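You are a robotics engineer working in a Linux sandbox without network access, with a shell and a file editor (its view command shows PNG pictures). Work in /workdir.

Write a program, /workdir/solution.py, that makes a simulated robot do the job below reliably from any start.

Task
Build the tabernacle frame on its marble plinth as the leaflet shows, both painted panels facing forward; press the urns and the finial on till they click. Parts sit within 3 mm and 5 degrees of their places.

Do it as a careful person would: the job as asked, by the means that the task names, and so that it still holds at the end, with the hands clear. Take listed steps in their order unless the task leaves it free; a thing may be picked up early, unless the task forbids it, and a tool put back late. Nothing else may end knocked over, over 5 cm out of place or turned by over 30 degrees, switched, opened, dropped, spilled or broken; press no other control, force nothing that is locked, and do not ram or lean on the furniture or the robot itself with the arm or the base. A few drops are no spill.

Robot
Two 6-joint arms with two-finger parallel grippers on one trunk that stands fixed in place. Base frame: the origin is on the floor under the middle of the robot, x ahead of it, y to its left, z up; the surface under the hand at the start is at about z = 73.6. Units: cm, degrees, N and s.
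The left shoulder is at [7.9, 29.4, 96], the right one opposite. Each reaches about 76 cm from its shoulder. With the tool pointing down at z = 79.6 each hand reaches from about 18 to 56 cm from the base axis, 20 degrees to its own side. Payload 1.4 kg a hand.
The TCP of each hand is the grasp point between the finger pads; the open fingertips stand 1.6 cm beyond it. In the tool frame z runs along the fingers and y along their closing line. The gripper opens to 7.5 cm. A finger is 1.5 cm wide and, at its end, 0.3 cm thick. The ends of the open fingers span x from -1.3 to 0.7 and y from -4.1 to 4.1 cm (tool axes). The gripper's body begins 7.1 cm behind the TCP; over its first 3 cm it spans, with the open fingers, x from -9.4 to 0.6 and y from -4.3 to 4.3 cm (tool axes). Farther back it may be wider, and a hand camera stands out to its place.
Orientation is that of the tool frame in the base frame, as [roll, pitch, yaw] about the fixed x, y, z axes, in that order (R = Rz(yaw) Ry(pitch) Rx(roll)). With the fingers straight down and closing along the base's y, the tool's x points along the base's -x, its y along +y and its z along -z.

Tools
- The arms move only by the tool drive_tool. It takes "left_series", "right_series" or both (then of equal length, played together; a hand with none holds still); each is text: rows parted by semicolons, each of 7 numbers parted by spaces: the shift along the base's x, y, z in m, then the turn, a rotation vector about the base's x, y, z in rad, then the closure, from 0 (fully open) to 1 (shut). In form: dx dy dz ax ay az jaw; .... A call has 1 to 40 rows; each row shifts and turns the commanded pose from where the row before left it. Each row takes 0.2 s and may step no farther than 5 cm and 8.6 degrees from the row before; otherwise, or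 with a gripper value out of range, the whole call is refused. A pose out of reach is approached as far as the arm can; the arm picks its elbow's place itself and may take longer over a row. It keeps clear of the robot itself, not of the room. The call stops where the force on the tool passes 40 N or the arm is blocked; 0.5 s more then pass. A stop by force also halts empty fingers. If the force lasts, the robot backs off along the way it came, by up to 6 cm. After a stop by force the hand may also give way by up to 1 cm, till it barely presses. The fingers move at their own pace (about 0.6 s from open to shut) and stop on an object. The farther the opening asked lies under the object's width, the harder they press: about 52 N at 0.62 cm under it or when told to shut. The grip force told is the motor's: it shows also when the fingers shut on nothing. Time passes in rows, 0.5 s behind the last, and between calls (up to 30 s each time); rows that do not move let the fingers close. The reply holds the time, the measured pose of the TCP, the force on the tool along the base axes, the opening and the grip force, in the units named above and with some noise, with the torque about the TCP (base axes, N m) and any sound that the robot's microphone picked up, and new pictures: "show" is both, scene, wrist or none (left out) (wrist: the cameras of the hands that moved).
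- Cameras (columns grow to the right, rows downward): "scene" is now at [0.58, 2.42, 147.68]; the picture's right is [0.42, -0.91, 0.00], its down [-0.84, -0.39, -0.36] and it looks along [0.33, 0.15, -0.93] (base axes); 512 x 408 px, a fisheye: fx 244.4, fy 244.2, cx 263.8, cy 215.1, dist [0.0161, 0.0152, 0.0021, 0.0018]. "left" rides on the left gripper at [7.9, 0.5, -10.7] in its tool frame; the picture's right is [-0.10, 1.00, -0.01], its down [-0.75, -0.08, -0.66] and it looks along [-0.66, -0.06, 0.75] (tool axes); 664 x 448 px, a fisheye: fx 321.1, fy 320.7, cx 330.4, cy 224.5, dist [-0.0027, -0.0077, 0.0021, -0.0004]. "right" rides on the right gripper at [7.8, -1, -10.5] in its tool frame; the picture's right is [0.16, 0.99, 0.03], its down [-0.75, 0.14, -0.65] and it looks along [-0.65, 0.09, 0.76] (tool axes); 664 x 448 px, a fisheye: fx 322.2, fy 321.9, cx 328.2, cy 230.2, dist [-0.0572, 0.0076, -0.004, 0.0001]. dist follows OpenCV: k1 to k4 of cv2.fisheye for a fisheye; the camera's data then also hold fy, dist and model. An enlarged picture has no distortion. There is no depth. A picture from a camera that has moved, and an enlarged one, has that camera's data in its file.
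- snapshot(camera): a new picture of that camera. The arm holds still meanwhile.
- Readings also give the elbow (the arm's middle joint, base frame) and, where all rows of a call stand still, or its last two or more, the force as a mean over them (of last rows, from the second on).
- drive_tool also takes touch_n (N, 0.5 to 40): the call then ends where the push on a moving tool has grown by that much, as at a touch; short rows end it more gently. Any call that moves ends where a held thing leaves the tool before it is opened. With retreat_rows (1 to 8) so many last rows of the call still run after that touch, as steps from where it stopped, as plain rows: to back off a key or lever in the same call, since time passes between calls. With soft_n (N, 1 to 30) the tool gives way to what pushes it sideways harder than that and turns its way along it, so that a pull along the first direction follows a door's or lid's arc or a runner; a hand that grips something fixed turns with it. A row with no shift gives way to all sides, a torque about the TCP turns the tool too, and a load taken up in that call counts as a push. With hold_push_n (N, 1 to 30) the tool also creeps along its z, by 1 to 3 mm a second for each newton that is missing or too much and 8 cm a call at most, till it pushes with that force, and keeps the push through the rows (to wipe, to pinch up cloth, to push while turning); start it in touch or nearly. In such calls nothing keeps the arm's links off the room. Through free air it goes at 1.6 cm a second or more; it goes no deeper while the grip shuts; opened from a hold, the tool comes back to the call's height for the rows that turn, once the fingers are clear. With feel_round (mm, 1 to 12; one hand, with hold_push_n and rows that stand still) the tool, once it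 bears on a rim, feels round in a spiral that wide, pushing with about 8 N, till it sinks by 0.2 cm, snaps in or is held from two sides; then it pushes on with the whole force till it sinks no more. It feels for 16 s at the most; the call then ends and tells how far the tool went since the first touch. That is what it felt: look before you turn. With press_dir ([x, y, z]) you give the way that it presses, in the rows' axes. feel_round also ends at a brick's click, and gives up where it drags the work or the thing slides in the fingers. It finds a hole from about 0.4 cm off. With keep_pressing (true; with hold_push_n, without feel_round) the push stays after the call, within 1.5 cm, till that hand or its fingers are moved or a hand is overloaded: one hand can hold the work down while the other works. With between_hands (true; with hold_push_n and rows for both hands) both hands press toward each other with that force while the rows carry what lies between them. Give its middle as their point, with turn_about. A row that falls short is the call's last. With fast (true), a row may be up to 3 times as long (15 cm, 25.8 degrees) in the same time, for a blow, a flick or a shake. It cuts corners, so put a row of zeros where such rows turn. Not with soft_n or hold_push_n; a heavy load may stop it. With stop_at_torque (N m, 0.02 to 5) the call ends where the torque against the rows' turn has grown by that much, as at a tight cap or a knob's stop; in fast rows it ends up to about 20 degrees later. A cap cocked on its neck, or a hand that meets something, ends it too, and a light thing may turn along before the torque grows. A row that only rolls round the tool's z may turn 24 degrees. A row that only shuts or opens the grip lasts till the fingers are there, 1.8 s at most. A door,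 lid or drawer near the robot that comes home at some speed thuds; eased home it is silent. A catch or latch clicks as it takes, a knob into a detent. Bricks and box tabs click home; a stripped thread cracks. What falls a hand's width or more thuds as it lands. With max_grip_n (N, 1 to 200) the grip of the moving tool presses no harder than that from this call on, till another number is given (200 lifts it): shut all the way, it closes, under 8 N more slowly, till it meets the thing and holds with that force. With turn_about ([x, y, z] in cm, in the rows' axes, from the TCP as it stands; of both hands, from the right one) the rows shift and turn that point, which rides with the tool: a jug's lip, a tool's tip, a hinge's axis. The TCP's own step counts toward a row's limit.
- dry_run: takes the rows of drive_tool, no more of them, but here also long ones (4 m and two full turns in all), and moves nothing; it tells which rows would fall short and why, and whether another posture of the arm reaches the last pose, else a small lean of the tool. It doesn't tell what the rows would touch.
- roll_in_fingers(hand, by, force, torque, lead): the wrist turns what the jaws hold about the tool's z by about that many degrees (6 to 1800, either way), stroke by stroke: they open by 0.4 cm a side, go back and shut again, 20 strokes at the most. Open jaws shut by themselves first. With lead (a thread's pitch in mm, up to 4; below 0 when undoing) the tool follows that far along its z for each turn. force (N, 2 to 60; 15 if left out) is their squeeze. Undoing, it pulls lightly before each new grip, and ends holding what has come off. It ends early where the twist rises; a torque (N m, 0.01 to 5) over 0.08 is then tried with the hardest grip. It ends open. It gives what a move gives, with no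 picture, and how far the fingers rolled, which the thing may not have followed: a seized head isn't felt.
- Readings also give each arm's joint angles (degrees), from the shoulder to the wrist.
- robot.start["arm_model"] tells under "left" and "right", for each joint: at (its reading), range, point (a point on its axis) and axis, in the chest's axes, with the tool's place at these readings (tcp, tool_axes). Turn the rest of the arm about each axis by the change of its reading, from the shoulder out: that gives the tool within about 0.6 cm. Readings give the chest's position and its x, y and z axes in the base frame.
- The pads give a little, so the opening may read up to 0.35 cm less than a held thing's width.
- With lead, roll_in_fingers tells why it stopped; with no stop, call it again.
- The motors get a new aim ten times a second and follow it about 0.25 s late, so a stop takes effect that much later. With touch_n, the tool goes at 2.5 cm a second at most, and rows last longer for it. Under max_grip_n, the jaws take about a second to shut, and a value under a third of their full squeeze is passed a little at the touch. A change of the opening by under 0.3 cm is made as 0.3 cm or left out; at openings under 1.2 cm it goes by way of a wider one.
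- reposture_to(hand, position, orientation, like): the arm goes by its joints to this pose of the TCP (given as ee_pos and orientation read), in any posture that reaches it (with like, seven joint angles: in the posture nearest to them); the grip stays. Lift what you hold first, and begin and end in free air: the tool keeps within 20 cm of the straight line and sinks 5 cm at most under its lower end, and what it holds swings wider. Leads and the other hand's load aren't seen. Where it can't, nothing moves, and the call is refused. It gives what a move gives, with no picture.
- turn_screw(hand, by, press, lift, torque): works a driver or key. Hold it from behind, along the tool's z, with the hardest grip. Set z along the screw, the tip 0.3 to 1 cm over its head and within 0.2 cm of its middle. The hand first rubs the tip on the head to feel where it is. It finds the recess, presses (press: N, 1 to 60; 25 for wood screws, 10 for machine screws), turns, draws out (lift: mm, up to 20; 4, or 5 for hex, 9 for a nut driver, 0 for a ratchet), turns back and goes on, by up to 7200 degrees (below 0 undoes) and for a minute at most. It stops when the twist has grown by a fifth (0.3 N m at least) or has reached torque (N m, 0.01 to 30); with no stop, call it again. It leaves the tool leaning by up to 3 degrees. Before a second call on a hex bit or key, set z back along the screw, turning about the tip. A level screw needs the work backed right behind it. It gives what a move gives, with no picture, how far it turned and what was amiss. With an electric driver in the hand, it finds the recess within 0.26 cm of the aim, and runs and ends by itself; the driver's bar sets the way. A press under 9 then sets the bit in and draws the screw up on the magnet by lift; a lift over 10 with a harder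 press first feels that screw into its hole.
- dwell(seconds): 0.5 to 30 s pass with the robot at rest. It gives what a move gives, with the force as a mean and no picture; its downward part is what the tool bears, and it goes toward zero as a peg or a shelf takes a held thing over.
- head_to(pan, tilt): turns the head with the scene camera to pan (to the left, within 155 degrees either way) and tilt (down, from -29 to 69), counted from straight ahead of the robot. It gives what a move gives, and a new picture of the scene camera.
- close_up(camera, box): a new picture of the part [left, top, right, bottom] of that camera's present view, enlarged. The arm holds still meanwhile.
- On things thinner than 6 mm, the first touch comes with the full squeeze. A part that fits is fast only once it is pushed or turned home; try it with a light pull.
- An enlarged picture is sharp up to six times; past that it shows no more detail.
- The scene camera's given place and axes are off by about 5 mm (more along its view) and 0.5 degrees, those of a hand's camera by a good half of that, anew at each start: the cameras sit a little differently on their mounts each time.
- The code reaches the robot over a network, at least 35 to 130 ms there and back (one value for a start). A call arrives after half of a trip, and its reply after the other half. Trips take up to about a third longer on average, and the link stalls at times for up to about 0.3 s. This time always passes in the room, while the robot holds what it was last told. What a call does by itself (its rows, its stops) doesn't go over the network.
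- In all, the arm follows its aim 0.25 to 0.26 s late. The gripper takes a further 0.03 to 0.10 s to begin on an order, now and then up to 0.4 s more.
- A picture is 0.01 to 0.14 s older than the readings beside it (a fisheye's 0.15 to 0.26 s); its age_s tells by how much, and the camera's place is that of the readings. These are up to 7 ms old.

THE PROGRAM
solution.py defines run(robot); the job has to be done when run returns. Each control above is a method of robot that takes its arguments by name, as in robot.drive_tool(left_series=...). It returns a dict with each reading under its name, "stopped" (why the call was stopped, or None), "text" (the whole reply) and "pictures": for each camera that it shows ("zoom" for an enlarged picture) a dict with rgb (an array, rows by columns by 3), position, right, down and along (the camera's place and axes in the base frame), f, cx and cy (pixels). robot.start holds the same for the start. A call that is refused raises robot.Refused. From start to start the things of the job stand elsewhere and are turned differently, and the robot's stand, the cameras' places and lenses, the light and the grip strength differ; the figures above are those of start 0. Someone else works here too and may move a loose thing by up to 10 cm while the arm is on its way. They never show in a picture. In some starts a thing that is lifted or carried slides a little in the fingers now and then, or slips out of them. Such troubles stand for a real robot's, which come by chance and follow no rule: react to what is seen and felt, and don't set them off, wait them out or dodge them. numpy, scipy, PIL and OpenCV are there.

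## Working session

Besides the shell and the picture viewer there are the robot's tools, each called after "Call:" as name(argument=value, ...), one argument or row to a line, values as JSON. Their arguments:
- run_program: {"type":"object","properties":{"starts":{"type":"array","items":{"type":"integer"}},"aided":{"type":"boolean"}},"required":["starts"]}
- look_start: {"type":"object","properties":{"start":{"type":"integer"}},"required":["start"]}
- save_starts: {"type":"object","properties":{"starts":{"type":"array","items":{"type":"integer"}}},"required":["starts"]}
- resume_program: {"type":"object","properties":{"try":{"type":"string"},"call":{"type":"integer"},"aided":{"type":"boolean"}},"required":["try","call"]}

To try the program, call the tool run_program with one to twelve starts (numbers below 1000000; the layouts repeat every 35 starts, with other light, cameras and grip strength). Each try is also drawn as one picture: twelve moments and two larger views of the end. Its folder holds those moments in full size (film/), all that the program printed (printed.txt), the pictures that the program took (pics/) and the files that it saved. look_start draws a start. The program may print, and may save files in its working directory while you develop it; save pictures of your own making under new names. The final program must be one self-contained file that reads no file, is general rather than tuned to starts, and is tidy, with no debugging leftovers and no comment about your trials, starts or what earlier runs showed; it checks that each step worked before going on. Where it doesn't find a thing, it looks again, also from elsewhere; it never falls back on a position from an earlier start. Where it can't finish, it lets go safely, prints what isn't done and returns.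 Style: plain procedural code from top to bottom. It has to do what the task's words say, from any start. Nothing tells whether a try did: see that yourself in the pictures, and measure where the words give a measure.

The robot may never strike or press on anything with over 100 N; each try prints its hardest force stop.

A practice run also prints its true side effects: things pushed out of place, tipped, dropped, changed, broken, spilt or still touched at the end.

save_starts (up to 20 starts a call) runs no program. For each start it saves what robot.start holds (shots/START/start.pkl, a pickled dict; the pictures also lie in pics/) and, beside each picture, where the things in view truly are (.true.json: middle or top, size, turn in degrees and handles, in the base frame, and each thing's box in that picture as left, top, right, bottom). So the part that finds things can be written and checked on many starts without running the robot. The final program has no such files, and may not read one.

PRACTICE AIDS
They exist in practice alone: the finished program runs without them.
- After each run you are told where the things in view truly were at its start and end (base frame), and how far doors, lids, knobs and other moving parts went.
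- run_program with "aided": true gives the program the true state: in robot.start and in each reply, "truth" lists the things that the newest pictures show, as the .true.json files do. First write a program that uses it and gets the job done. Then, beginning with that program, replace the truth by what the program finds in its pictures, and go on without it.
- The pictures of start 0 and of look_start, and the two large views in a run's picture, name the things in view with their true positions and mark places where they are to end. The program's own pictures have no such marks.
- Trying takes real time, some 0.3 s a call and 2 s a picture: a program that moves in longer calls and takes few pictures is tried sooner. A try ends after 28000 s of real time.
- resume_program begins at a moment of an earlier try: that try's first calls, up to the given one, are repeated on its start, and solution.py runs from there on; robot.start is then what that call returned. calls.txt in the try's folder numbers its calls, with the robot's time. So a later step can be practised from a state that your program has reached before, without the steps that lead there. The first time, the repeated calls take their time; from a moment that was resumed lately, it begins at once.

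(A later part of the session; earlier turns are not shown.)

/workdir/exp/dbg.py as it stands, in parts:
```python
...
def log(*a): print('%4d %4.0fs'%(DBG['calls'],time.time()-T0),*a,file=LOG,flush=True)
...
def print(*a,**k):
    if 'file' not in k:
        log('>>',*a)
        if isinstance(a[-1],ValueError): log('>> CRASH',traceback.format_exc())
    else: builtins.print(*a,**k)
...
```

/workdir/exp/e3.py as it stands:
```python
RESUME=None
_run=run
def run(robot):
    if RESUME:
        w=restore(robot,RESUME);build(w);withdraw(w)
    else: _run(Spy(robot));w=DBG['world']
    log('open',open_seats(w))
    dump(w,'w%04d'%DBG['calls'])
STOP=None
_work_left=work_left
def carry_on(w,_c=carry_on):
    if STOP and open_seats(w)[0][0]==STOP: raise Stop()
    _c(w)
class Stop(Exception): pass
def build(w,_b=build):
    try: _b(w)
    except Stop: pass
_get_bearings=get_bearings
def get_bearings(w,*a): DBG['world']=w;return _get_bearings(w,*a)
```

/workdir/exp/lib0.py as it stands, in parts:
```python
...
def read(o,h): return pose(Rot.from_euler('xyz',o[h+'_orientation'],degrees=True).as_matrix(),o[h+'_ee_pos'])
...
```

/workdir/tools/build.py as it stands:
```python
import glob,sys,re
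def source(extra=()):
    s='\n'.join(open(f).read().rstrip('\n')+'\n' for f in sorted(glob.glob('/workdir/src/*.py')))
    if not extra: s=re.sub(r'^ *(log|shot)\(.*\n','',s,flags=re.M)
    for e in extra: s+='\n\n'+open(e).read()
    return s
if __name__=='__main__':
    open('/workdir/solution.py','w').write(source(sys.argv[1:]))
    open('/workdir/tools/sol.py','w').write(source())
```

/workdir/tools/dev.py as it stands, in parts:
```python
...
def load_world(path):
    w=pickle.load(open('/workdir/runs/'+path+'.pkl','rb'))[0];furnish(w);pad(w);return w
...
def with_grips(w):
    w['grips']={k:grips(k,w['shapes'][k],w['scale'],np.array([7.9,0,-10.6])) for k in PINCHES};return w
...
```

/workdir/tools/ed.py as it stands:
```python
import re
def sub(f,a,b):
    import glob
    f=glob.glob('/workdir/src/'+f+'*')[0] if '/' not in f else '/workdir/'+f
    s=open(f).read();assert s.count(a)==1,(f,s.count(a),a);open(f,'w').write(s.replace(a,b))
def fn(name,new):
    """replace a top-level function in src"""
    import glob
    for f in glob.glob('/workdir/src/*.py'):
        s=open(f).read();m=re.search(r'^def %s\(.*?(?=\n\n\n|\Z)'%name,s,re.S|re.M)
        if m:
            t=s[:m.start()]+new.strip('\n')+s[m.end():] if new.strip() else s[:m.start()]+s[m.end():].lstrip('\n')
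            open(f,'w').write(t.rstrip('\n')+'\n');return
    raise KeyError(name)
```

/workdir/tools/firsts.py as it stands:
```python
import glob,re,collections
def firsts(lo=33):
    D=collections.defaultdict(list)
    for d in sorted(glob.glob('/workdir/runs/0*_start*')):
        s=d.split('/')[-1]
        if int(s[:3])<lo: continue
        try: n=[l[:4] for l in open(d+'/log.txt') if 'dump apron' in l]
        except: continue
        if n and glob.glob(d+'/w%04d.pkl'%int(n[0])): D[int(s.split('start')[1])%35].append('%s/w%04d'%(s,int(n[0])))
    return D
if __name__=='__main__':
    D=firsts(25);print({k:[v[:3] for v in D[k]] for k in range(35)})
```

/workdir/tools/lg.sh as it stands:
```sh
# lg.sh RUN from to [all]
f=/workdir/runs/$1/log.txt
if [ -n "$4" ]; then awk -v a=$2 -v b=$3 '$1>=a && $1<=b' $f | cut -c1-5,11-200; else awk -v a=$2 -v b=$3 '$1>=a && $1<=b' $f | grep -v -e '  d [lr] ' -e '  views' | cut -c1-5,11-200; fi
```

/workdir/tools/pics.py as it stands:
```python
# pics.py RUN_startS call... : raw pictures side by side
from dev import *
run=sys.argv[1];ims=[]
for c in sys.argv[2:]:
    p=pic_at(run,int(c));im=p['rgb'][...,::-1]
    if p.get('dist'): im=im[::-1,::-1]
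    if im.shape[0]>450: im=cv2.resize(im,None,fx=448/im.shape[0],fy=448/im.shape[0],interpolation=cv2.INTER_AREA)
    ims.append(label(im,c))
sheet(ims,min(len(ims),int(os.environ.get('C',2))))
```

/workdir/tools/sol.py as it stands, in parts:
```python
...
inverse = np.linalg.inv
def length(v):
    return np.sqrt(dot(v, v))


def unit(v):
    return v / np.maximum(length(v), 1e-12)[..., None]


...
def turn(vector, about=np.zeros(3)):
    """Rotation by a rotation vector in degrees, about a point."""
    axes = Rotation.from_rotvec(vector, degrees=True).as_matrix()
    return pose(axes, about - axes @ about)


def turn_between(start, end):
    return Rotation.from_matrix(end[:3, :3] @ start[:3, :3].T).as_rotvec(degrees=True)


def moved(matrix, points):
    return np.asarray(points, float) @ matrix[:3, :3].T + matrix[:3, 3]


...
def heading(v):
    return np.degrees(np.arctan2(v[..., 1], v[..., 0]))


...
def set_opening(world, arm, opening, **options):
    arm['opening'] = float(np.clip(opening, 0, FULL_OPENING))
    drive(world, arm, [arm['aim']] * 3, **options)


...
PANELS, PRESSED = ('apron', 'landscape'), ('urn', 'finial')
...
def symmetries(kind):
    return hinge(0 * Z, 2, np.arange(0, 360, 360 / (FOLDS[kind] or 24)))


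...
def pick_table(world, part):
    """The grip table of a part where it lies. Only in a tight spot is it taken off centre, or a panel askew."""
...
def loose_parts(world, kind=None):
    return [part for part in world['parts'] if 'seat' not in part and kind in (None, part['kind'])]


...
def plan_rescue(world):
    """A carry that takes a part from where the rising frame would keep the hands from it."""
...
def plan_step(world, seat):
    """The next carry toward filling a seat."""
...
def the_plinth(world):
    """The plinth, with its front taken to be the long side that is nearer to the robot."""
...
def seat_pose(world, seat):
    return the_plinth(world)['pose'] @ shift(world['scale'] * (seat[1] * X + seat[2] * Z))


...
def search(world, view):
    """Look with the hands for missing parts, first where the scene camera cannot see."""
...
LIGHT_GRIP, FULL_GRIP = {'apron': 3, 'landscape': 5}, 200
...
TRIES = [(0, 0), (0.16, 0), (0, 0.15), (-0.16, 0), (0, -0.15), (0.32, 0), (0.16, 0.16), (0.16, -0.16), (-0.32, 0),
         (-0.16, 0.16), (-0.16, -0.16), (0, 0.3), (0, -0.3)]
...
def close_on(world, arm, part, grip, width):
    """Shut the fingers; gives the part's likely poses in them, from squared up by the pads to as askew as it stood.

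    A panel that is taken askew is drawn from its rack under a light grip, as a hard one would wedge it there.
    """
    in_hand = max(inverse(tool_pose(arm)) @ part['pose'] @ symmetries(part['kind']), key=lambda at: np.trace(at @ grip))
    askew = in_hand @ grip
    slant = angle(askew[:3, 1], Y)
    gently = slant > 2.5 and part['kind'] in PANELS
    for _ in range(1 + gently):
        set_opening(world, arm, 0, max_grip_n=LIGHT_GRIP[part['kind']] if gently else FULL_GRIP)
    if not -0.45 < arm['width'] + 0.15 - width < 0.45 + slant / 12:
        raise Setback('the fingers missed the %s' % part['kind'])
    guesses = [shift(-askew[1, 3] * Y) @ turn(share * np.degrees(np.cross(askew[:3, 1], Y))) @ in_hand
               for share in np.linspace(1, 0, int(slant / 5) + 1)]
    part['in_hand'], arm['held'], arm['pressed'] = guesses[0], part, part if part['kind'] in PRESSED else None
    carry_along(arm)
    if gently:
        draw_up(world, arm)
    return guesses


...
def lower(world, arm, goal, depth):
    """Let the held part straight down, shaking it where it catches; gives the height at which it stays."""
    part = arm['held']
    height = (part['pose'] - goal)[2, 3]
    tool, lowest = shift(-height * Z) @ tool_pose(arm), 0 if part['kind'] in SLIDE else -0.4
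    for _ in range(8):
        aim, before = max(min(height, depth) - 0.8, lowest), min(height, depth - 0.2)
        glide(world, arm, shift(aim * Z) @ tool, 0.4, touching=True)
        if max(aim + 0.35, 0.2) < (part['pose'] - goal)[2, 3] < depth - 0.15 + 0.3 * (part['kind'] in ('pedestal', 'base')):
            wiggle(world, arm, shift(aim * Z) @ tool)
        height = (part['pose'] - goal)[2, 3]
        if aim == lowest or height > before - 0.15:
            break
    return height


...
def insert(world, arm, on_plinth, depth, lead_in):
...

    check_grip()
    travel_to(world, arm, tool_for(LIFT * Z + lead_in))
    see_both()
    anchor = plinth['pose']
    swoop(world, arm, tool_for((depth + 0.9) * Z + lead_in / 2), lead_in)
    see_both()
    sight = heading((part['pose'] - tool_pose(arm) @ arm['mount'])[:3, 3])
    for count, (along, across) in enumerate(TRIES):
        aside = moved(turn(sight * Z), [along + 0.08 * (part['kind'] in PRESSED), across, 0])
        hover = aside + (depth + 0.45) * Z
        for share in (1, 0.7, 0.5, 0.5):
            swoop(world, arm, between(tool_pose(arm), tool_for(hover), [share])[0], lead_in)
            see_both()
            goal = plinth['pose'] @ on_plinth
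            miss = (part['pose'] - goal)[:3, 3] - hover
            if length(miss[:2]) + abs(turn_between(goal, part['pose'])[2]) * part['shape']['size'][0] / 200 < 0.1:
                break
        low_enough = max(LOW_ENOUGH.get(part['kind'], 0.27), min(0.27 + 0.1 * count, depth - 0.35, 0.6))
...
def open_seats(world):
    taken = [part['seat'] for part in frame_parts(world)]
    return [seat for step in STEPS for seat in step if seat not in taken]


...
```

```bash
cd /workdir/tools && cat > outstat.py <<'EOF'
# outstat.py RUNS : outward offset (believed) of the part at hover and at each lowering step of the successful try
from dev import *
import re,collections
R=collections.defaultdict(list)
vec=lambda l,k=0:np.array(re.findall(r'\[(.*?)\]',l)[k].split(),float)
for run in sys.argv[1:]:
  for d in sorted(glob.glob('/workdir/runs/%s_start*'%run)):
    L=open(d+'/log.txt').read().split('\n');cur=None
    for i,l in enumerate(L):
        if ' == ' in l: cur=l.split(' == ')[1].split()[0];i0=i
        if ' seen ' in l and cur:
            h=[k for k in range(i0,i) if ' hov ' in L[k]]
            if not h: continue
            h=h[-1];lk=max(int(x[:4]) for x in L[:h] if ' look ' in x)
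            w=pickle.load(open(d+'/k%04d.pkl'%lk,'rb'))[0];a=[a for a in w['arms'] if a['held']][0]
            o=unit((a['held']['pose'][:3,3]-a['foot'])*[1,1,0]);t=np.cross(Z,o)
            lows=[vec(x) for x in L[h:i] if ' low ' in x or ' wig ' in x]
            if len(lows)<2: continue
            hv=vec(L[h])+vec(L[h],1)
            R[cur].append([hv@o,lows[-2]@o,lows[-2][2],lows[-1]@o,lows[-1][2],hv@t,lows[-1]@t]);cur=None
for k,v in R.items(): v=np.array(v);print('%-10s'%k,len(v),v.mean(0),v.std(0))
EOF
python outstat.py 034 035 041 043 046
```

```text
apron      35 [-0.    0.03 -0.01  0.04 -0.03 -0.    0.01] [0.04 0.04 0.07 0.04 0.06 0.05 0.07]
pedestal   67 [-0.02  0.02  0.18  0.03  0.02  0.    0.01] [0.07 0.05 0.15 0.04 0.06 0.07 0.06]
sill       32 [-0.01  0.01  0.15  0.03 -0.05 -0.   -0.02] [0.06 0.05 0.17 0.04 0.04 0.04 0.05]
base       64 [ 0.01  0.03  0.06  0.05  0.02 -0.01  0.01] [0.05 0.06 0.07 0.06 0.06 0.05 0.06]
column     62 [-0.02  0.01  0.14  0.08  0.02 -0.01 -0.  ] [0.06 0.05 0.09 0.06 0.07 0.05 0.04]
landscape  29 [-0.    0.02  0.06  0.03 -0.01  0.    0.  ] [0.05 0.07 0.09 0.08 0.03 0.06 0.06]
capital    57 [ 0.02  0.02  0.53  0.02  0.07  0.   -0.02] [0.07 0.08 0.12 0.07 0.12 0.05 0.06]
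frieze     28 [ 0.01  0.02  0.13  0.07 -0.03  0.   -0.02] [0.04 0.05 0.08 0.08 0.06 0.05 0.04]
cornice    28 [ 0.    0.02  0.11  0.06 -0.04 -0.01 -0.01] [0.04 0.07 0.12 0.09 0.06 0.04 0.05]
pediment   28 [-0.    0.11  0.13  0.16  0.12  0.02  0.02] [0.05 0.14 0.07 0.14 0.08 0.06 0.07]
finial     26 [0.05 0.11 0.18 0.32 0.12 0.01 0.01] [0.07 0.15 0.08 0.16 0.13 0.06 0.07]
urn        51 [0.06 0.12 0.19 0.23 0.12 0.02 0.  ] [0.06 0.13 0.08 0.14 0.06 0.08 0.1 ]
```

```bash
cd /workdir/tools && cat > e.py <<'EOF'
from ed import *
sub('85',"        if aim == lowest or height > before - 0.15:\n","        if aim == lowest or not (0.27 if part['kind'] in PRESSED else 0.14) < height < before - 0.15:\n")
EOF
python e.py; cat > pressstat.py <<'EOF'
from dev import *
import re,collections
R=collections.defaultdict(list)
vec=lambda l,k=0:np.array(re.findall(r'\[(.*?)\]',l)[k].split(),float)
for run in sys.argv[1:]:
  for d in sorted(glob.glob('/workdir/runs/%s_start*'%run)):
    L=open(d+'/log.txt').read().split('\n')
    for i,l in enumerate(L):
        if 'dump press' in l:
            j=i+1
            while j<len(L) and ' dump ' not in L[j]: j+=1
            ps=[k for k in range(i+1,j) if ' press ' in L[k]]
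            if not ps or ' d ' not in L[ps[-1]+1]: continue
            w=pickle.load(open(d+'/w%04d.pkl'%int(l[:4]),'rb'))[0];kind=l.split()[-1]
            a=w['arms'][' d r ' in L[ps[0]-1]];p=[p for p in w['parts'] if p['kind']==kind and 'seat' in p and not p.get('clicked')][0]
            o=unit((p['pose'][:3,3]-a['foot'])*[1,1,0]);t=np.cross(Z,o)
            ds=[x for x in L[ps[-1]-1:j] if re.search(' d [lr] ',x)][:5]
            if len(ds)<5: continue
            at=[vec(L[ps[0]]),vec(L[ps[-1]])]
            for x,y in zip(ds,ds[1:]): at.append(at[-1]-vec(x,1)*(' T ' in x)+vec(y)+vec(y,1))
            R[kind].append([[v@o for v in at],[v@t for v in at]])
for k,v in R.items(): v=np.array(v);print('%-10s'%k,len(v),'\n',v.mean(0),'\n',v.std(0))
EOF
python pressstat.py 034 035 041 043 046
```

```text
finial     26 
 [[-0.04 -0.05  0.05  0.05 -0.04 -0.07]
 [-0.03 -0.04 -0.03 -0.03 -0.02 -0.02]] 
 [[0.08 0.13 0.13 0.13 0.1  0.09]
 [0.06 0.07 0.11 0.11 0.09 0.08]]
urn        51 
 [[-0.04 -0.1  -0.01 -0.02 -0.04 -0.05]
 [ 0.01 -0.01 -0.   -0.01 -0.01 -0.  ]] 
 [[0.07 0.09 0.11 0.11 0.09 0.08]
 [0.07 0.1  0.11 0.1  0.09 0.09]]
```

```bash
cd /workdir/tools && cat seatstat.py | head -30; cat > t.py <<'EOF'
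from dev import *
import re,collections
vec=lambda l,k=0:np.array(re.findall(r'\[(.*?)\]',l)[k].split(),float)
for run in sys.argv[2:]:
  for d in sorted(glob.glob('/workdir/runs/%s_start*'%run)):
    L=open(d+'/log.txt').read().split('\n');cur=None
    for i,l in enumerate(L):
        if ' == ' in l: cur=l.split(' == ')[1];i0=i
        if ' seen ' in l and cur and cur.split()[0]==sys.argv[1]:
            h=[k for k in range(i0,i) if ' hov ' in L[k]]
            if not h: continue
            n=len({tuple(vec(L[k])) for k in h})
            h=h[-1];lk=max(int(x[:4]) for x in L[:h] if ' look ' in x)
            w=pickle.load(open(d+'/k%04d.pkl'%lk,'rb'))[0];a=[a for a in w['arms'] if a['held']][0]
            pl=[q for q in w['parts'] if q['kind']=='plinth'][0];rel=inverse(pl['pose'])@a['held']['pose']
            s=float(L[h].split()[-1]);lows=[vec(x) for x in L[h:i] if ' low ' in x or ' wig ' in x]
            if n>2: print(d[-12:],L[i0][:4],cur[9:],'n',n,'end(sight)',moved(turn(-s*Z),lows[-1]),'end(plinth,out)',(pl['pose'][:3,:3].T@lows[-1])[:2]*[np.sign(rel[0,3]),1],'sight-out %.0f'%((s-heading(pl['pose'][:3,0]*np.sign(rel[0,3]))+180)%360-180))
            cur=None
EOF
python t.py pedestal 034 035 041 043 046
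```

```text
import glob,re,sys,numpy as np
np.set_printoptions(precision=2,suppress=True,linewidth=200)
vec=lambda t:[np.array(x.split(),float) for x in re.findall(r'\[([^\]]*)\]',t)]
R=[]
for d in sorted(sum([glob.glob('/workdir/runs/%s_start*'%a) for a in sys.argv[1:]],[])):
    cur=None
    for l in open(d+'/log.txt'):
        t=l[11:].strip()
        if t.startswith('=='): cur=dict(run=d.split('/')[-1],kind=t.split()[1],tries=[],low=None,c=l[:4],tilt=t.split()[-1])
        elif not cur: continue
        elif t.startswith('views'): cur['views']=t.count('array(')
        elif t.startswith('hov'): v=vec(t);cur['hov']=v[0]+v[1];cur['sight']=np.radians(float(t.split()[-1]));cur['new']=True
        elif t.startswith(('low','wig')):
            cur['low']=vec(t)[0]
            if cur['new']: cur['tries'].append((cur['hov'],cur['low']));cur['new']=False
        elif t.startswith('>>'): cur=None
        elif t.startswith('seen') and cur['low'] is not None: R.append(cur);cur=None
def sc(r,v): c,s=np.cos(r['sight']),np.sin(r['sight']);return np.array([c*v[0]+s*v[1],-s*v[0]+c*v[1]])
for nv in (1,2):
    e=np.array([sc(r,r['low']) for r in R if r['views']==nv]);print(nv,len(e),'mean',e.mean(0),'sd',e.std(0),'tries',np.bincount([len(r['tries']) for r in R if r['views']==nv]))
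for k in dict.fromkeys(r['kind'] for r in R):
    rs=[r for r in R if r['kind']==k];e=np.array([sc(r,r['low']) for r in rs]);print('%10s'%k,len(e),'mean',e.mean(0),'sd',e.std(0),'tries',np.bincount([len(r['tries']) for r in rs])[1:])
for r in R:
    if len(r['tries'])>3: print(r['run'],r['c'],r['kind'],r['views'],r['tilt'],'end',sc(r,r['low']),'hovs',*[sc(r,h) for h,_ in r['tries']])
/034_start71  111 10 right True w3.7 tilt 30 30 n 4 end(sight) [-0.06 -0.03 -0.06] end(plinth,out) [0.06 0.04] sight-out -174
/035_start67   96 9 right True w3.6 tilt 20 20 n 3 end(sight) [ 0.1  -0.01  0.13] end(plinth,out) [0.1 0. ] sight-out 3
/035_start79  117 8 right True w3.5 tilt 10 10 n 3 end(sight) [-0.03  0.05  0.01] end(plinth,out) [ 0.03 -0.05] sight-out -178
/041_start90  156 15 right True w0.7 tilt 45 45 n 5 end(sight) [ 0.07 -0.09  0.1 ] end(plinth,out) [ 0.11 -0.02] sight-out 37
/041_start96  128 8 left True w3.6 tilt 0 0 n 5 end(sight) [-0.02 -0.01  0.03] end(plinth,out) [-0.02 -0.01] sight-out -10
/043_start58  281 15 right True w0.8 tilt 50 50 n 3 end(sight) [0.15 0.18 0.03] end(plinth,out) [ 0.21 -0.09] sight-out -27
/046_start55  150 15 right True w0.7 tilt 45 45 n 4 end(sight) [ 0.09 -0.05  0.18] end(plinth,out) [0.1 0. ] sight-out 31
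/046_start58  125 15 right True w0.8 tilt 50 50 n 3 end(sight) [0.14 0.1  0.06] end(plinth,out) [ 0.17 -0.03] sight-out -27
/046_start85  137 10 left True w3.6 tilt 20 20 n 3 end(sight) [0.07 0.01 0.02] end(plinth,out) [0.07 0.01] sight-out -6
/046_start90  153 15 right True w0.8 tilt 45 45 n 5 end(sight) [ 0.06 -0.13 -0.01] end(plinth,out) [ 0.12 -0.07] sight-out 36
/046_start93  150 15 right True w0.8 tilt 50 50 n 9 end(sight) [0.04 0.03 0.2 ] end(plinth,out) [ 0.05 -0.01] sight-out -28
```

```bash
cd /workdir/tools && bash lg.sh 046_start93 150 262 | grep -E "hov|low|wig" | cut -c1-110 | head -60;  bash lg.sh 046_start90 153 230 | grep -E "hov|low|wig" | cut -c1-110 | head -24
```

```text
 171      hov [0. 0. 0.] [0.06 0.13 0.27] [ 0.2  0.1 -0.1] sight 63
 174      hov [0. 0. 0.] [0.14 0.25 0.6 ] [ 0.6 -0.5  0.2] sight 63
 177      hov [0. 0. 0.] [-0.02 -0.08 -0.02] [-0.3  0.3 -0. ] sight 63
 178      low 0.34 [0.18 0.11 1.1 ] [ 0.2 -0.5  0. ] [1. 1. 1.]
 179      wig      [0.35 0.28 1.1 ] [ 0.8 -1.   0.2] [-1.  0.  1.]
 183      hov [0.07 0.14 0.  ] [-0.1  -0.02 -0.28] [0.1 0.2 0.1] sight 63
 186      hov [0.07 0.14 0.  ] [-0.06  0.13  0.12] [ 0.3 -0.   0.2] sight 63
 189      hov [0.07 0.14 0.  ] [-0.1  -0.04 -0.12] [ 0.1  0.4 -0. ] sight 63
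 192      hov [0.07 0.14 0.  ] [ 0.02 -0.06  0.14] [ 0.2  0.2 -0. ] sight 63
 193      low 0.34 [0.28 0.25 1.09] [ 0.6 -0.5 -0.1] [-2. -2.  1.]
 194      wig      [0.43 0.36 1.09] [ 1.  -0.8  0.2] [-2. -2. -0.]
 198      hov [-0.13  0.07  0.  ] [-0.09  0.04 -0.24] [-0.3  0.1  0. ] sight 63
 199      low 0.34 [-0.05  0.24  1.23] [ 0.2 -0.6  0.1] [-0.  0.  1.]
 200      wig      [-0.03  0.24  0.93] [ 0.5 -0.2  0.3] [-1. -0. -0.]
 204      hov [-0.07 -0.14  0.  ] [0.06 0.07 0.47] [0.3 0.1 0.2] sight 63
 205      low 0.34 [0.22 0.04 1.12] [ 0.8 -0.6  0.2] [-2. -1.  1.]
 206      wig      [0.44 0.17 1.15] [ 1.2 -1.   0.4] [0. 2. 2.]
 210      hov [ 0.13 -0.07  0.  ] [ 0.02 -0.07 -0.21] [ 0.1 -0.1  0.1] sight 63
 211      low 0.34 [ 0.38 -0.01  1.12] [ 0.5 -0.8  0. ] [0. 0. 1.]
 212      wig      [0.44 0.06 1.12] [ 0.9 -1.   0.3] [ 1. -0.  1.]
 216      hov [0.14 0.29 0.  ] [0.02 0.16 0.05] [ 0.3  0.  -0.1] sight 63
 219      hov [0.14 0.29 0.  ] [-0.12 -0.07 -0.07] [-0.   0.1 -0.1] sight 63
 222      hov [0.14 0.29 0.  ] [-0.04 -0.08  0.12] [0.2 0.5 0.1] sight 63
 223      low 0.34 [0.23 0.4  1.11] [ 0.7 -0.3  0.1] [3. 2. 1.]
 224      wig      [0.42 0.46 1.13] [ 0.9 -0.4  0.3] [1. 1. 1.]
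 228      hov [-0.07  0.21  0.  ] [-0.08  0.03 -0.04] [ 0.1 -0.2  0.2] sight 63
 229      low 0.34 [0.08 0.37 1.09] [ 0.5 -0.8  0.2] [-1. -0.  1.]
 230      wig      [0.22 0.57 1.15] [ 1.  -1.2  0.3] [3. 2. 1.]
 234      hov [0.21 0.07 0.  ] [-0.07  0.04  0.1 ] [-0.   0.4 -0.4] sight 63
 235      low 0.34 [0.39 0.3  1.13] [ 0.5 -0.4 -0.3] [1. 1. 1.]
 236      wig      [0.53 0.41 1.12] [ 1.  -0.9 -0.1] [-1. -1. -0.]
 240      hov [-0.14 -0.29  0.  ] [-0.04  0.1  -0.07] [ 0.6 -0.1  0.2] sight 63
 243      hov [-0.14 -0.29  0.  ] [-0.15  0.11 -0.04] [-0.1  0.   0.2] sight 63
 246      hov [-0.14 -0.29  0.  ] [-0.06  0.1   0.1 ] [0.3 0.  0.1] sight 63
 249      hov [-0.14 -0.29  0.  ] [0.17 0.13 0.38] [0.4 0.  0.2] sight 63
 250      low 0.34 [ 0.16 -0.04  1.06] [ 0.8 -0.5  0.2] [1. 1. 1.]
 251      wig      [0.03 0.03 0.31] [ 0.8 -0.2  0.6] [ 3.  3. -1.]
 252      low -0.40 [-0.01  0.05  0.2 ] [ 0.8 -0.2  0.6] [-4. -2.  2.]
 172      hov [0. 0. 0.] [-0.13  0.05 -0.12] [-0.1  0.2 -0.1] sight 33
 174      hov [0. 0. 0.] [-0.13  0.02 -0.02] [ 0.   0.  -0.1] sight 33
 176      hov [0. 0. 0.] [-0.08 -0.16 -0.23] [ 0.1  0.1 -0. ] sight 33
 178      hov [0. 0. 0.] [0.06 0.14 0.03] [ 0.3  0.1 -0.1] sight 33
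 179      low 0.33 [0.22 0.3  1.08] [ 0.7 -0.4 -0.1] [-1. -2.  1.]
 180      wig      [0.28 0.44 1.11] [ 0.8 -0.8 -0.1] [-1. -1.  1.]
 183      hov [0.13 0.09 0.  ] [-0.22 -0.   -0.19] [-0.2 -0.   0.3] sight 33
 185      hov [0.13 0.09 0.  ] [-0.    0.02 -0.18] [ 0.2  0.3 -0.2] sight 33
 186      low 0.33 [0.27 0.38 1.3 ] [ 0.7 -0.4 -0.2] [-1. -1.  1.]
 189      hov [-0.08  0.13  0.  ] [-0.05  0.1   0.09] [-0.1 -0.   0.2] sight 33
 191      hov [-0.08  0.13  0.  ] [-0.07  0.06  0.  ] [0.  0.1 0. ] sight 33
 192      low 0.33 [0.06 0.35 1.32] [ 0.6 -0.5  0. ] [1. 1. 1.]
 195      hov [-0.13 -0.09  0.  ] [ 0.09 -0.02  0.13] [ 0.  -0.1  0.1] sight 33
 196      low 0.33 [0.08 0.13 1.12] [ 0.4 -0.6  0.1] [-1. -1.  1.]
 197      wig      [ 0.13 -0.03  0.92] [ 0.2 -0.9 -0.2] [-1. -1.  0.]
 200      hov [ 0.08 -0.13  0.  ] [-0.11 -0.02 -0.12] [ 0.1 -0.  -0.1] sight 33
 202      hov [ 0.08 -0.13  0.  ] [0.03 0.15 0.23] [ 0.2 -0.2  0.1] sight 33
 204      hov [ 0.08 -0.13  0.  ] [-0.15  0.06  0.07] [ 0.2  0.1 -0.1] sight 33
 206      hov [ 0.08 -0.13  0.  ] [-0.16 -0.04 -0.31] [-0.   0.1  0.1] sight 33
 207      low 0.33 [0.13 0.09 1.16] [ 0.5 -0.5  0.2] [-0. -1.  1.]
 208      wig      [ 0.03 -0.07  0.42] [ 0.1 -0.4 -0. ] [3. 4. 0.]
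 209      low -0.38 [ 0.07 -0.02  0.42] [ 0.2 -0.4  0. ] [2. 2. 1.]
 210      wig      [ 0.09 -0.05 -0.  ] [ 0.2 -0.6 -0.1] [1. 2. 1.]
 211      low -0.40 [ 0.12 -0.08 -0.01] [ 0.2 -0.6 -0.1] [-2. -2. -0.]
```

```bash
cd /workdir/tools && cat > t.py <<'EOF'
from dev import *
import re,collections
vec=lambda l,k=0:np.array(re.findall(r'\[(.*?)\]',l)[k].split(),float)
R=[]
for run in sys.argv[1:]:
  for d in sorted(glob.glob('/workdir/runs/%s_start*'%run)):
    L=open(d+'/log.txt').read().split('\n');cur=None;h=None
    for i,l in enumerate(L):
        if ' == ' in l: cur=l.split(' == ')[1].split()[0]
        if ' look ' in l: lk=int(l[:4])
        if ' hov ' in l: h=vec(l)+vec(l,1)
        if ' low ' in l and h is not None:
            w=pickle.load(open(d+'/k%04d.pkl'%lk,'rb'))[0];a=[a for a in w['arms'] if a['held']][0]
            r=(a['held']['pose'][:3,3]-a['foot'])*[1,1,0];o=unit(r)
            nxt=[x for x in L[i:] if ' hov ' in x or ' seen ' in x or '>>' in x][0]
            R.append((cur,length(r),a['joints'][2],h@o,h@np.cross(Z,o),(vec(l)-h)@o,' seen ' in nxt))
K=np.array([r[0] for r in R]);A=np.array([r[1:] for r in R],float)
for lo,hi in ((0,60),(60,75),(75,90),(90,110),(110,170)):
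  for grp in (['pedestal'],['urn','finial'],['sill','base','column','capital','frieze','cornice','pediment']):
    m=(A[:,1]>lo)&(A[:,1]<=hi)&np.isin(K,grp);f=m&(A[:,5]==0);s=m&(A[:,5]==1)
    print(lo,hi,grp[0],'ok %d fail %d'%(s.sum(),f.sum()),'drift of failed %.2f'%A[f,4].mean(),' ok rate by hover',['%d/%d'%((s&b).sum(),(m&b).sum()) for b in (A[:,2]<-.08,(A[:,2]>=-.08)&(A[:,2]<0),(A[:,2]>=0)&(A[:,2]<.08),A[:,2]>=.08)])
EOF
python t.py 034 035 041 043 046 2>/dev/null
```

```text
0 60 pedestal ok 52 fail 23 drift of failed 0.21  ok rate by hover ['15/17', '19/24', '14/19', '4/15']
0 60 urn ok 22 fail 4 drift of failed 0.21  ok rate by hover ['2/2', '2/2', '12/13', '6/9']
0 60 sill ok 154 fail 5 drift of failed 0.29  ok rate by hover ['6/6', '75/77', '61/63', '12/13']
60 75 pedestal ok 35 fail 13 drift of failed 0.20  ok rate by hover ['7/9', '22/24', '2/6', '4/9']
60 75 urn ok 26 fail 13 drift of failed 0.32  ok rate by hover ['2/2', '4/6', '10/12', '10/19']
60 75 sill ok 197 fail 8 drift of failed 0.29  ok rate by hover ['8/9', '102/105', '79/81', '8/10']
75 90 pedestal ok 36 fail 2 drift of failed 0.19  ok rate by hover ['0/0', '27/28', '9/9', '0/1']
75 90 urn ok 18 fail 9 drift of failed 0.30  ok rate by hover ['0/4', '0/1', '4/6', '14/16']
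75 90 sill ok 139 fail 3 drift of failed 0.13  ok rate by hover ['8/8', '51/51', '70/73', '10/10']
90 110 pedestal ok 18 fail 0 drift of failed nan  ok rate by hover ['3/3', '8/8', '7/7', '0/0']
90 110 urn ok 63 fail 8 drift of failed 0.20  ok rate by hover ['0/0', '12/12', '31/34', '20/25']
90 110 sill ok 132 fail 7 drift of failed 0.68  ok rate by hover ['14/15', '68/69', '40/43', '10/12']
110 170 pedestal ok 20 fail 0 drift of failed nan  ok rate by hover ['2/2', '8/8', '10/10', '0/0']
110 170 urn ok 26 fail 7 drift of failed 0.18  ok rate by hover ['0/0', '6/7', '6/8', '14/18']
110 170 sill ok 59 fail 6 drift of failed 0.60  ok rate by hover ['4/4', '24/25', '24/27', '7/9']
```

```bash
cd /workdir/tools && cat > e.py <<'EOF'
from ed import *
sub('85',"""    for count, (along, across) in enumerate(TRIES):
        aside = moved(turn(sight * Z), [along + 0.08 * (part['kind'] in PRESSED), across, 0])
""","""    inward = 0.08 * unit(arm['foot'] - part['pose'][:3, 3]) * (part['kind'] == 'pedestal')
    for count, (along, across) in enumerate(TRIES):
        aside = inward + moved(turn(sight * Z), [along + 0.08 * (part['kind'] in PRESSED), across, 0])
""")
EOF
python e.py; bash lg.sh 046_start55 256 264 all | cut -c1-250
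```

```text
 256    look left [ 42.  30. 102.  55. 111. -81.] m0.83 d0.05 a0.11
 256     seen [0.84 0.56 0.57 0.46] [ 0.01  0.01 -0.  ] [ 0.19 -0.12 -0.  ] 1 0
 256  dump base
 257        d l F 37 [-10.58   8.96  50.24] miss [ 0.14 -0.38  0.07] 0.4 [ 1.  0. -4.] [ 20. -34.  74.  50.  94.  -0.] 
 257  == base 27 right False w2.8 tilt 19 28
 258        d r F 29 [ 14.06  -8.02 -54.25] miss [0.06 0.01 0.44] 1.3 [ 1. -0.  0.] [  7.  46.  84.  64. 104. -37.] 
 259    look right [  7.  46.  84.  64. 104. -37.] m0.82 d0.12 a0.05
 260        d r F 8 [-0.88 -1.02 -4.24] miss [-0.09  0.03 -0.  ] 0.4 [-0.  0.  1.] [  7.  50.  88.  57. 105. -39.] 
 261    look right [  7.  50.  88.  57. 105. -39.] m0.87 d0.08 a0.08
 262        d r F 4 [-0.01 -0.1  -0.38] miss [ 0.03 -0.03 -0.08] 0.3 [1. 0. 1.] [  6.  51.  88.  56. 105. -39.] 
 263     ! stopped in row 2 (right hand): the force on the tool passed its limit at 50 N (the readings are from after the stop); the commanded pose is now the measured one ['stopped in row 2 (rig
 263        d r F 3 [0. 0. 0.] miss [ 0.09 -0.25  0.52] 1.0 [5. 3. 2.] [  6.  50.  88.  57. 106. -39.] 
 263  >> Setback: the right arm was stopped in row 2 (right hand): the force on the tool passed its limit at 50 N (the readings are from after the stop); the commanded pose is now the measured on
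 264        d r F 4 [-0. -0.  0.] miss [ 0.14  0.11 -0.09] 0.6 [1. 0. 1.] [  6.  50.  88.  56. 105. -39.] 
```

```bash
cd /workdir/tools && python pics.py 046_start55 259 261; grep -h "force on the tool passed" ../runs/0[34]*/log.txt | grep "!" | cut -c1-110;  grep -l "force on the tool passed" ../runs/0[34]*/log.txt
```

```text
 263  609s    ! stopped in row 2 (right hand): the force on the tool passed its limit at 50 N (the readings ar
../runs/046_start55/log.txt
```

View /workdir/v/a.png

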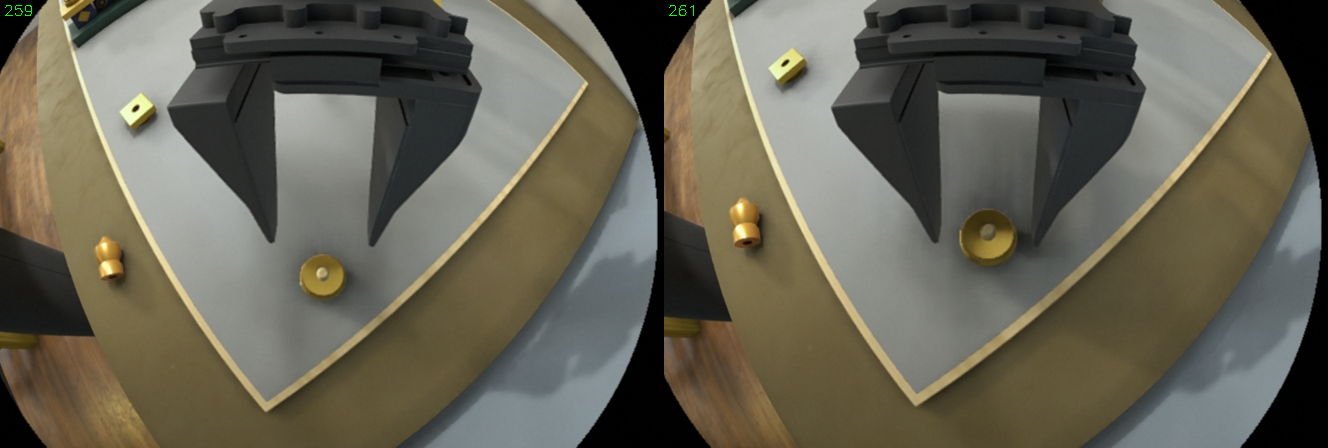

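```bash
cd /workdir/tools && cat > e.py <<'EOF'
from ed import *
sub('85',"""    for _ in range(1 + gently):
        set_opening(world, arm, 0, max_grip_n=LIGHT_GRIP[part['kind']] if gently else FULL_GRIP)
""","""    if slant > 2.5:
        set_opening(world, arm, 0, max_grip_n=LIGHT_GRIP.get(part['kind'], 10))
    set_opening(world, arm, 0, max_grip_n=LIGHT_GRIP[part['kind']] if gently else FULL_GRIP)
""")
EOF
python e.py; bash lg.sh 046_start93 282 291 all | cut -c1-200;  bash lg.sh 046_start58 211 268 all | grep -v "views\|find" | cut -c1-180; python pics.py 046_start93 287
```

```text
 282        d r F 12 [-3.29 -1.97  2.66] miss [ 0.32  0.08 -0.04] 0.4 [ 4.  1. -2.] [  8.  30. 116. -40.  70. -11.] 
 283    look right [  8.  30. 116. -40.  69. -11.] m0.85 d0.05 a0.08
 283  dump pedestal
 283  == pedestal 51 right True w0.8 tilt 64 58
 284        d r F 22 [13.87 -8.92 -6.96] miss [-0.13  0.17  0.8 ] 1.3 [-2. -1.  2.] [  4.  58.  77. -26.  85. -43.] 
 285    look right [  4.  58.  77. -26.  85. -43.] m0.90 d0.18 a0.16
 286        d r F 4 [ 0.1  -0.37 -0.75] miss [ 0.04  0.02 -0.1 ] 0.3 [-8. -0.  2.] [  4.  60.  76. -25.  85. -43.] 
 287        d r F 8 [ 3.89  0.63 -1.71] miss [ 0.02 -0.35  0.01] 0.5 [-8. -1.  2.] [  4.  72.  55. -16.  85. -43.] 
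 288    look right [  4.  71.  56. -16.  85. -43.] m0.79 d0.53 a0.56
 289        d r F 4 [0.85 0.38 0.1 ] miss [0.03 0.06 0.1 ] 0.2 [-7. -1.  2.] [  4.  74.  50. -14.  85. -43.] 
 290        d r F 3 [0. 0. 0.] miss [ 0.2  -0.09  0.36] 1.2 [-2. -0.  1.] [  4.  74.  50. -15.  86. -43.] 
 290  >> Setback: the fingers missed the pedestal
 291        d r F 4 [0. 0. 0.] miss [-0.  0.  0.] 0.0 [-3. -0.  1.] [  4.  74.  50. -15.  86. -43.] 
 211    look right [ -7.   9. 153. -59.  83.  -5.] m0.85 d0.05 a0.05
 211  dump pedestal
 211  == pedestal 42 right True w0.8 tilt 62 60
 212        d r F 39 [25.83  7.17 -6.9 ] miss [0.2  0.18 0.7 ] 0.8 [ 1. -0.  2.] [  6.  60.  73. -22.  95. -26.] 
 213    look right [  6.  60.  73. -22.  95. -26.] m0.90 d0.34 a0.06
 214        d r F 4 [ 0.11 -0.34 -0.76] miss [-0.27 -0.03 -0.23] 0.2 [-4. -0.  0.] [  6.  60.  73. -22.  95. -25.] 
 215        d r F 8 [ 4.34  0.11 -1.66] miss [0.13 0.02 0.07] 0.3 [-11.  -1.   2.] [  6.  75.  48. -11.  95. -25.] 
 216    look right [  6.  75.  48. -11.  95. -25.] m0.92 d0.75 a0.33
 216  >> Setback: the right arm cannot reach that far
 217        d r F 39 [-50.75   2.08  53.45] miss [ 0.03 -0.23 -0.31] 0.6 [0. 1. 1.] [ 15. -35.  76.  50.  89.  -0.] 
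 226  dump pedestal
 226  == pedestal 50 right True w0.8 tilt 64 60
 227        d r F 37 [ 46.4   -2.75 -51.24] miss [ 0.01 -0.    0.37] 0.4 [0. 0. 0.] [  3.  59.  75. -24.  84. -30.] 
 228    look right [  3.  59.  75. -24.  85. -30.] m0.91 d0.23 a0.25
 229        d r F 8 [ 4.18  0.85 -2.27] miss [-0.16 -0.16 -0.  ] 0.4 [-8. -1.  2.] [  4.  72.  55. -17.  85. -30.] 
 230    look right [  4.  72.  55. -17.  85. -30.] m0.96 d0.50 a0.09
 230  >> Setback: the right arm cannot reach that far
 231        d r F 36 [-50.46   2.29  53.45] miss [ 0.17  0.15 -0.36] 0.4 [-0.  3.  2.] [ 18. -35.  76.  49.  92.  -0.] 
 240  dump pedestal
 240  == pedestal 58 right True w0.8 tilt 64 58
 241        d r F 34 [ 46.29  -3.02 -50.73] miss [-0.08  0.22  0.57] 0.5 [1. 0. 2.] [  4.  58.  77. -25.  86. -42.] 
 242    look right [  4.  58.  77. -25.  86. -42.] m0.86 d0.15 a0.13
 243        d r F 4 [ 0.12 -0.3  -0.66] miss [-0.13 -0.09 -0.47] 0.2 [-4.  0.  1.] [  4.  60.  77. -26.  85. -43.] 
 244        d r F 8 [ 4.18  0.75 -1.35] miss [ 0.23 -0.17  0.16] 0.3 [-11.  -1.   3.] [  4.  72.  54. -16.  85. -43.] 
 245    look right [  4.  72.  54. -16.  85. -43.] m0.91 d0.39 a0.17
 246        d r F 4 [ 0.77  0.27 -0.08] miss [-0.07  0.04  0.06] 0.4 [-11.  -1.   2.] [  5.  75.  50. -14.  86. -43.] 
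 247        d r F 3 [0. 0. 0.] miss [0.23 0.17 0.52] 0.7 [-4. -1.  1.] [  5.  75.  49. -14.  86. -43.] 
 248        d r F 6 [-0.03  0.    2.63] miss [-0.46 -0.1  -1.9 ] 1.9 [ 7.  1. -3.] [  5.  72.  50. -11.  86. -43.] 
 249        d r F 5 [0.46 0.1  1.9 ] miss [-0.05 -0.05 -0.24] 0.7 [ 1. -0. -2.] [  5.  72.  49. -10.  86. -43.] 
 250        d r F 3 [0. 0. 0.] miss [-0.01  0.   -0.02] 0.0 [-0. -0. -1.] [  5.  72.  49. -11.  86. -43.] 
 251    look right [  5.  72.  48. -10.  86. -43.] m0.82 d0.28 a0.23
 251    held pedestal m0.96 [-0.09  0.2  -0.19] [11.02 13.26  4.59] w 0.61
 252        d r F 4 [-0.01 -0.73 -0.01] miss [ 0.07  0.23 -0.  ] 0.3 [-2.  0. -1.] [  4.  72.  48. -10.  86. -43.] 
 252  >> Setback: the grip on the pedestal no longer suits its seat
 253        d r F 4 [-0.  0. -0.] miss [ 0. -0.  0.] 0.0 [-0.  1. -1.] [  4.  72.  48. -10.  86. -43.] 
 254        d r F 6 [-0.8  -0.04  2.66] miss [ 0.09 -0.02  0.42] 0.7 [ 8.  1. -2.] [  4.  66.  53. -10.  86. -43.] 
 255    look right [  4.  66.  53. -10.  86. -43.] m0.76 d0.36 a0.20
 255    held pedestal m0.95 [ 0. -0. -0.] [-0. -0.  0.] w 0.61
 256        d r F 36 [-31.12   8.08  -5.46] miss [ 0.04 -0.07  0.52] 0.4 [ 2.  1. -1.] [ 21.  37.  88.  49.  90. -72.] 
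 257    look right [ 21.  37.  88.  49.  90. -72.] m0.91 d0.13 a0.14
 258    held pedestal m0.98 [-0. -0.  0.] [ 0. -0.  0.] w 0.61
 259        d r F 7 [ 0.06  0.18 -3.48] miss [0.28 0.11 0.56] 0.8 [-1. -1.  1.] [ 21.  40.  90.  44.  90. -72.] 
 260        d r F 4 [-0.28 -0.11 -0.56] miss [-0.09 -0.1  -0.11] 0.2 [-1. -0.  1.] [ 22.  41.  91.  43.  90. -72.] 
 261        d r T 7 [-0.    0.   -0.91] miss [0.02 0.06 0.36] 0.3 [-1.  0.  3.] [ 22.  41.  91.  42.  91. -72.] 
 262        d r F 4 [0.02 0.06 0.36] miss [-0.03  0.01  0.03] 0.1 [-1. -1. -0.] [ 22.  41.  91.  43.  91. -71.] 
 263        d r F 3 [0. 0. 0.] miss [-0.04  0.   -0.05] 0.2 [ 2.  1. -0.] [ 22.  41.  91.  42.  91. -71.] 
 264        d r F 3 [0. 0. 0.] miss [-0.03 -0.02 -0.07] 0.0 [ 2.  1. -0.] [ 22.  41.  91.  42.  91. -71.] 
 265        d r F 12 [0.   0.04 4.54] miss [-0.13  0.02 -0.6 ] 0.6 [ 0. -0. -2.] [ 22.  38.  87.  50.  91. -71.] 
 266    look right [ 22.  38.  87.  50.  91. -71.] m0.89 d0.15 a0.13
 266  >> Setback: the pedestal did not stay where it was put
 267        d r F 28 [-19.65  -5.61  52.13] miss [ 0.27 -0.11  0.2 ] 1.0 [-0.  2.  1.] [ 17. -34.  74.  51.  92.  -0.] Traceback (most recent call last):
  File "/workdir/tools/pics.py", line 5, in <module>
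    p=pic_at(run,int(c));im=p['rgb'][...,::-1]
  File "/workdir/tools/dev.py", line 44, in pic_at
    return load_pic(files[ids.index(call)-len(ids)][len('/workdir/runs/'):-4])
                          ~~~~~~~~~^^^^^^
ValueError: 287 is not in list
```

```bash
cd /workdir && python tools/build.py exp/dbg.py exp/e3.py && cd tools && cat > allreal.py <<'EOF'
# allreal.py LAYOUTS : plan the whole job offline from the latest real first dump of each layout
from dev import *
from firsts import firsts
D=firsts(25)
for s in sys.argv[1:]:
    s,k=(list(map(int,s.split(':')))+[1])[:2]
    path=D[s][-k]
    try: w=with_grips(load_world(path))
    except Exception as e: print(s,'bad',e);continue
    w.update(ghosts=[],failures=[],chance=np.random.default_rng(0));w.setdefault('rearward',X);the_plinth(w);t0=time.time()
    line=f"{s:2d} {path[:3]}:"
    for seat in open_seats(w):
        kind=seat[0];at=seat_pose(w,seat)
        c=loose_parts(w,kind);txt=''
        p=c[0] if c else dict(kind=kind,shape=w['shapes'][kind],pose=at)
        if not c: txt='-'
        else:
          for _ in range(6):
            try: mv=plan_rescue(w) or plan_step(w,seat)
            except Setback: txt+=f"{'PICK' if not np.isfinite(pick_table(w,p)[0]).any() else 'LINK'}!!";break
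            sl=length(turn_between(mv['tool'],max(mv['part']['pose']@symmetries(mv['part']['kind'])@mv['grip'],key=lambda t:np.trace(t[:3,:3].T@mv['tool'][:3,:3]))))
            if mv['part']['kind']!=kind or sl>8 or mv['cost']>(24 if mv['final'] else 32):
                txt+=f"{'' if mv['part']['kind']==kind else '('+mv['part']['kind'][:4]+')'}{mv['arm']['name'][0]}{'p' if mv['width']<.81 and mv['part']['kind']!='apron' else ''}{'/%.0f/'%sl if sl>1 else ''}{mv['cost']:.0f}"+'+'*(not mv['final'])
            mv['part']['pose']=mv['place']
            if mv['final']: p=mv['part'];break
        if not c: w['parts'].append(p)
        p['pose']=at;p['seat']=seat
        if txt: line+=' '+kind[:5]+':'+txt
    print(line,'%.0fs'%(time.time()-t0),flush=True)
EOF
cat > allreal.sh <<'EOF'
cd /workdir/tools; export OMP_NUM_THREADS=1 OPENBLAS_NUM_THREADS=1; (python allreal.py $(seq 0 17) > /tmp/a.txt 2>&1 &  sleep 3; python allreal.py $(seq 18 34) > /tmp/b.txt 2>&1; wait); cat /tmp/a.txt /tmp/b.txt
EOF
time bash allreal.sh
```

```text
 0 034: 21s
 1 034: base:(land)r8+ 27s
 2 029: capit:- 15s
 3 044: apron:l/9/31+ 20s
 4 029: urn:r/7/24 19s
 5 025: pedim:l/14/21 22s
 6 042: apron:l/9/28+ pedim:l/14/21 15s
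 7 031: 16s
 8 031: urn:r27 19s
 9 035: apron:l/9/23 17s
10 043: base:rp/11/38 pedim:lp24 34s
11 031: 23s
12 032: urn:r/14/28 21s
13 040: base:(land)r9+rp/11/46 22s
14 035: 29s
15 046: apron:l/14/51+ finia:r/35/61+ 23s
16 032: apron:(capi)l8+ 17s
17 035: apron:(fini)r18+ pedes:rp/13/26 finia:l27 21s
18 032: apron:(fini)l10+ 23s
19 032: 20s
20 046: apron:l/14/57+ corni:lp26 19s
21 033: base:rp/6/30 27s
22 034: 24s
23 046: apron:(urn)r18+l/14/58+ pedes:(land)r27+rp/33/58 capit:r/14/23 34s
24 034: 23s
25 035: apron:(fini)l9+ 17s
26 043: base:rp42 34s
27 046: apron:(land)l35+ 25s
28 033: 25s
29 034: finia:r28 20s
30 034: pedim:l/14/21 13s
31 041: base:(land)r/3/20+ 29s
32 035: finia:l/14/27 21s
33 034: friez:lp29 25s
34 034: 21s
real	6m55.695s
user	12m50.799s
sys	0m28.476s
```

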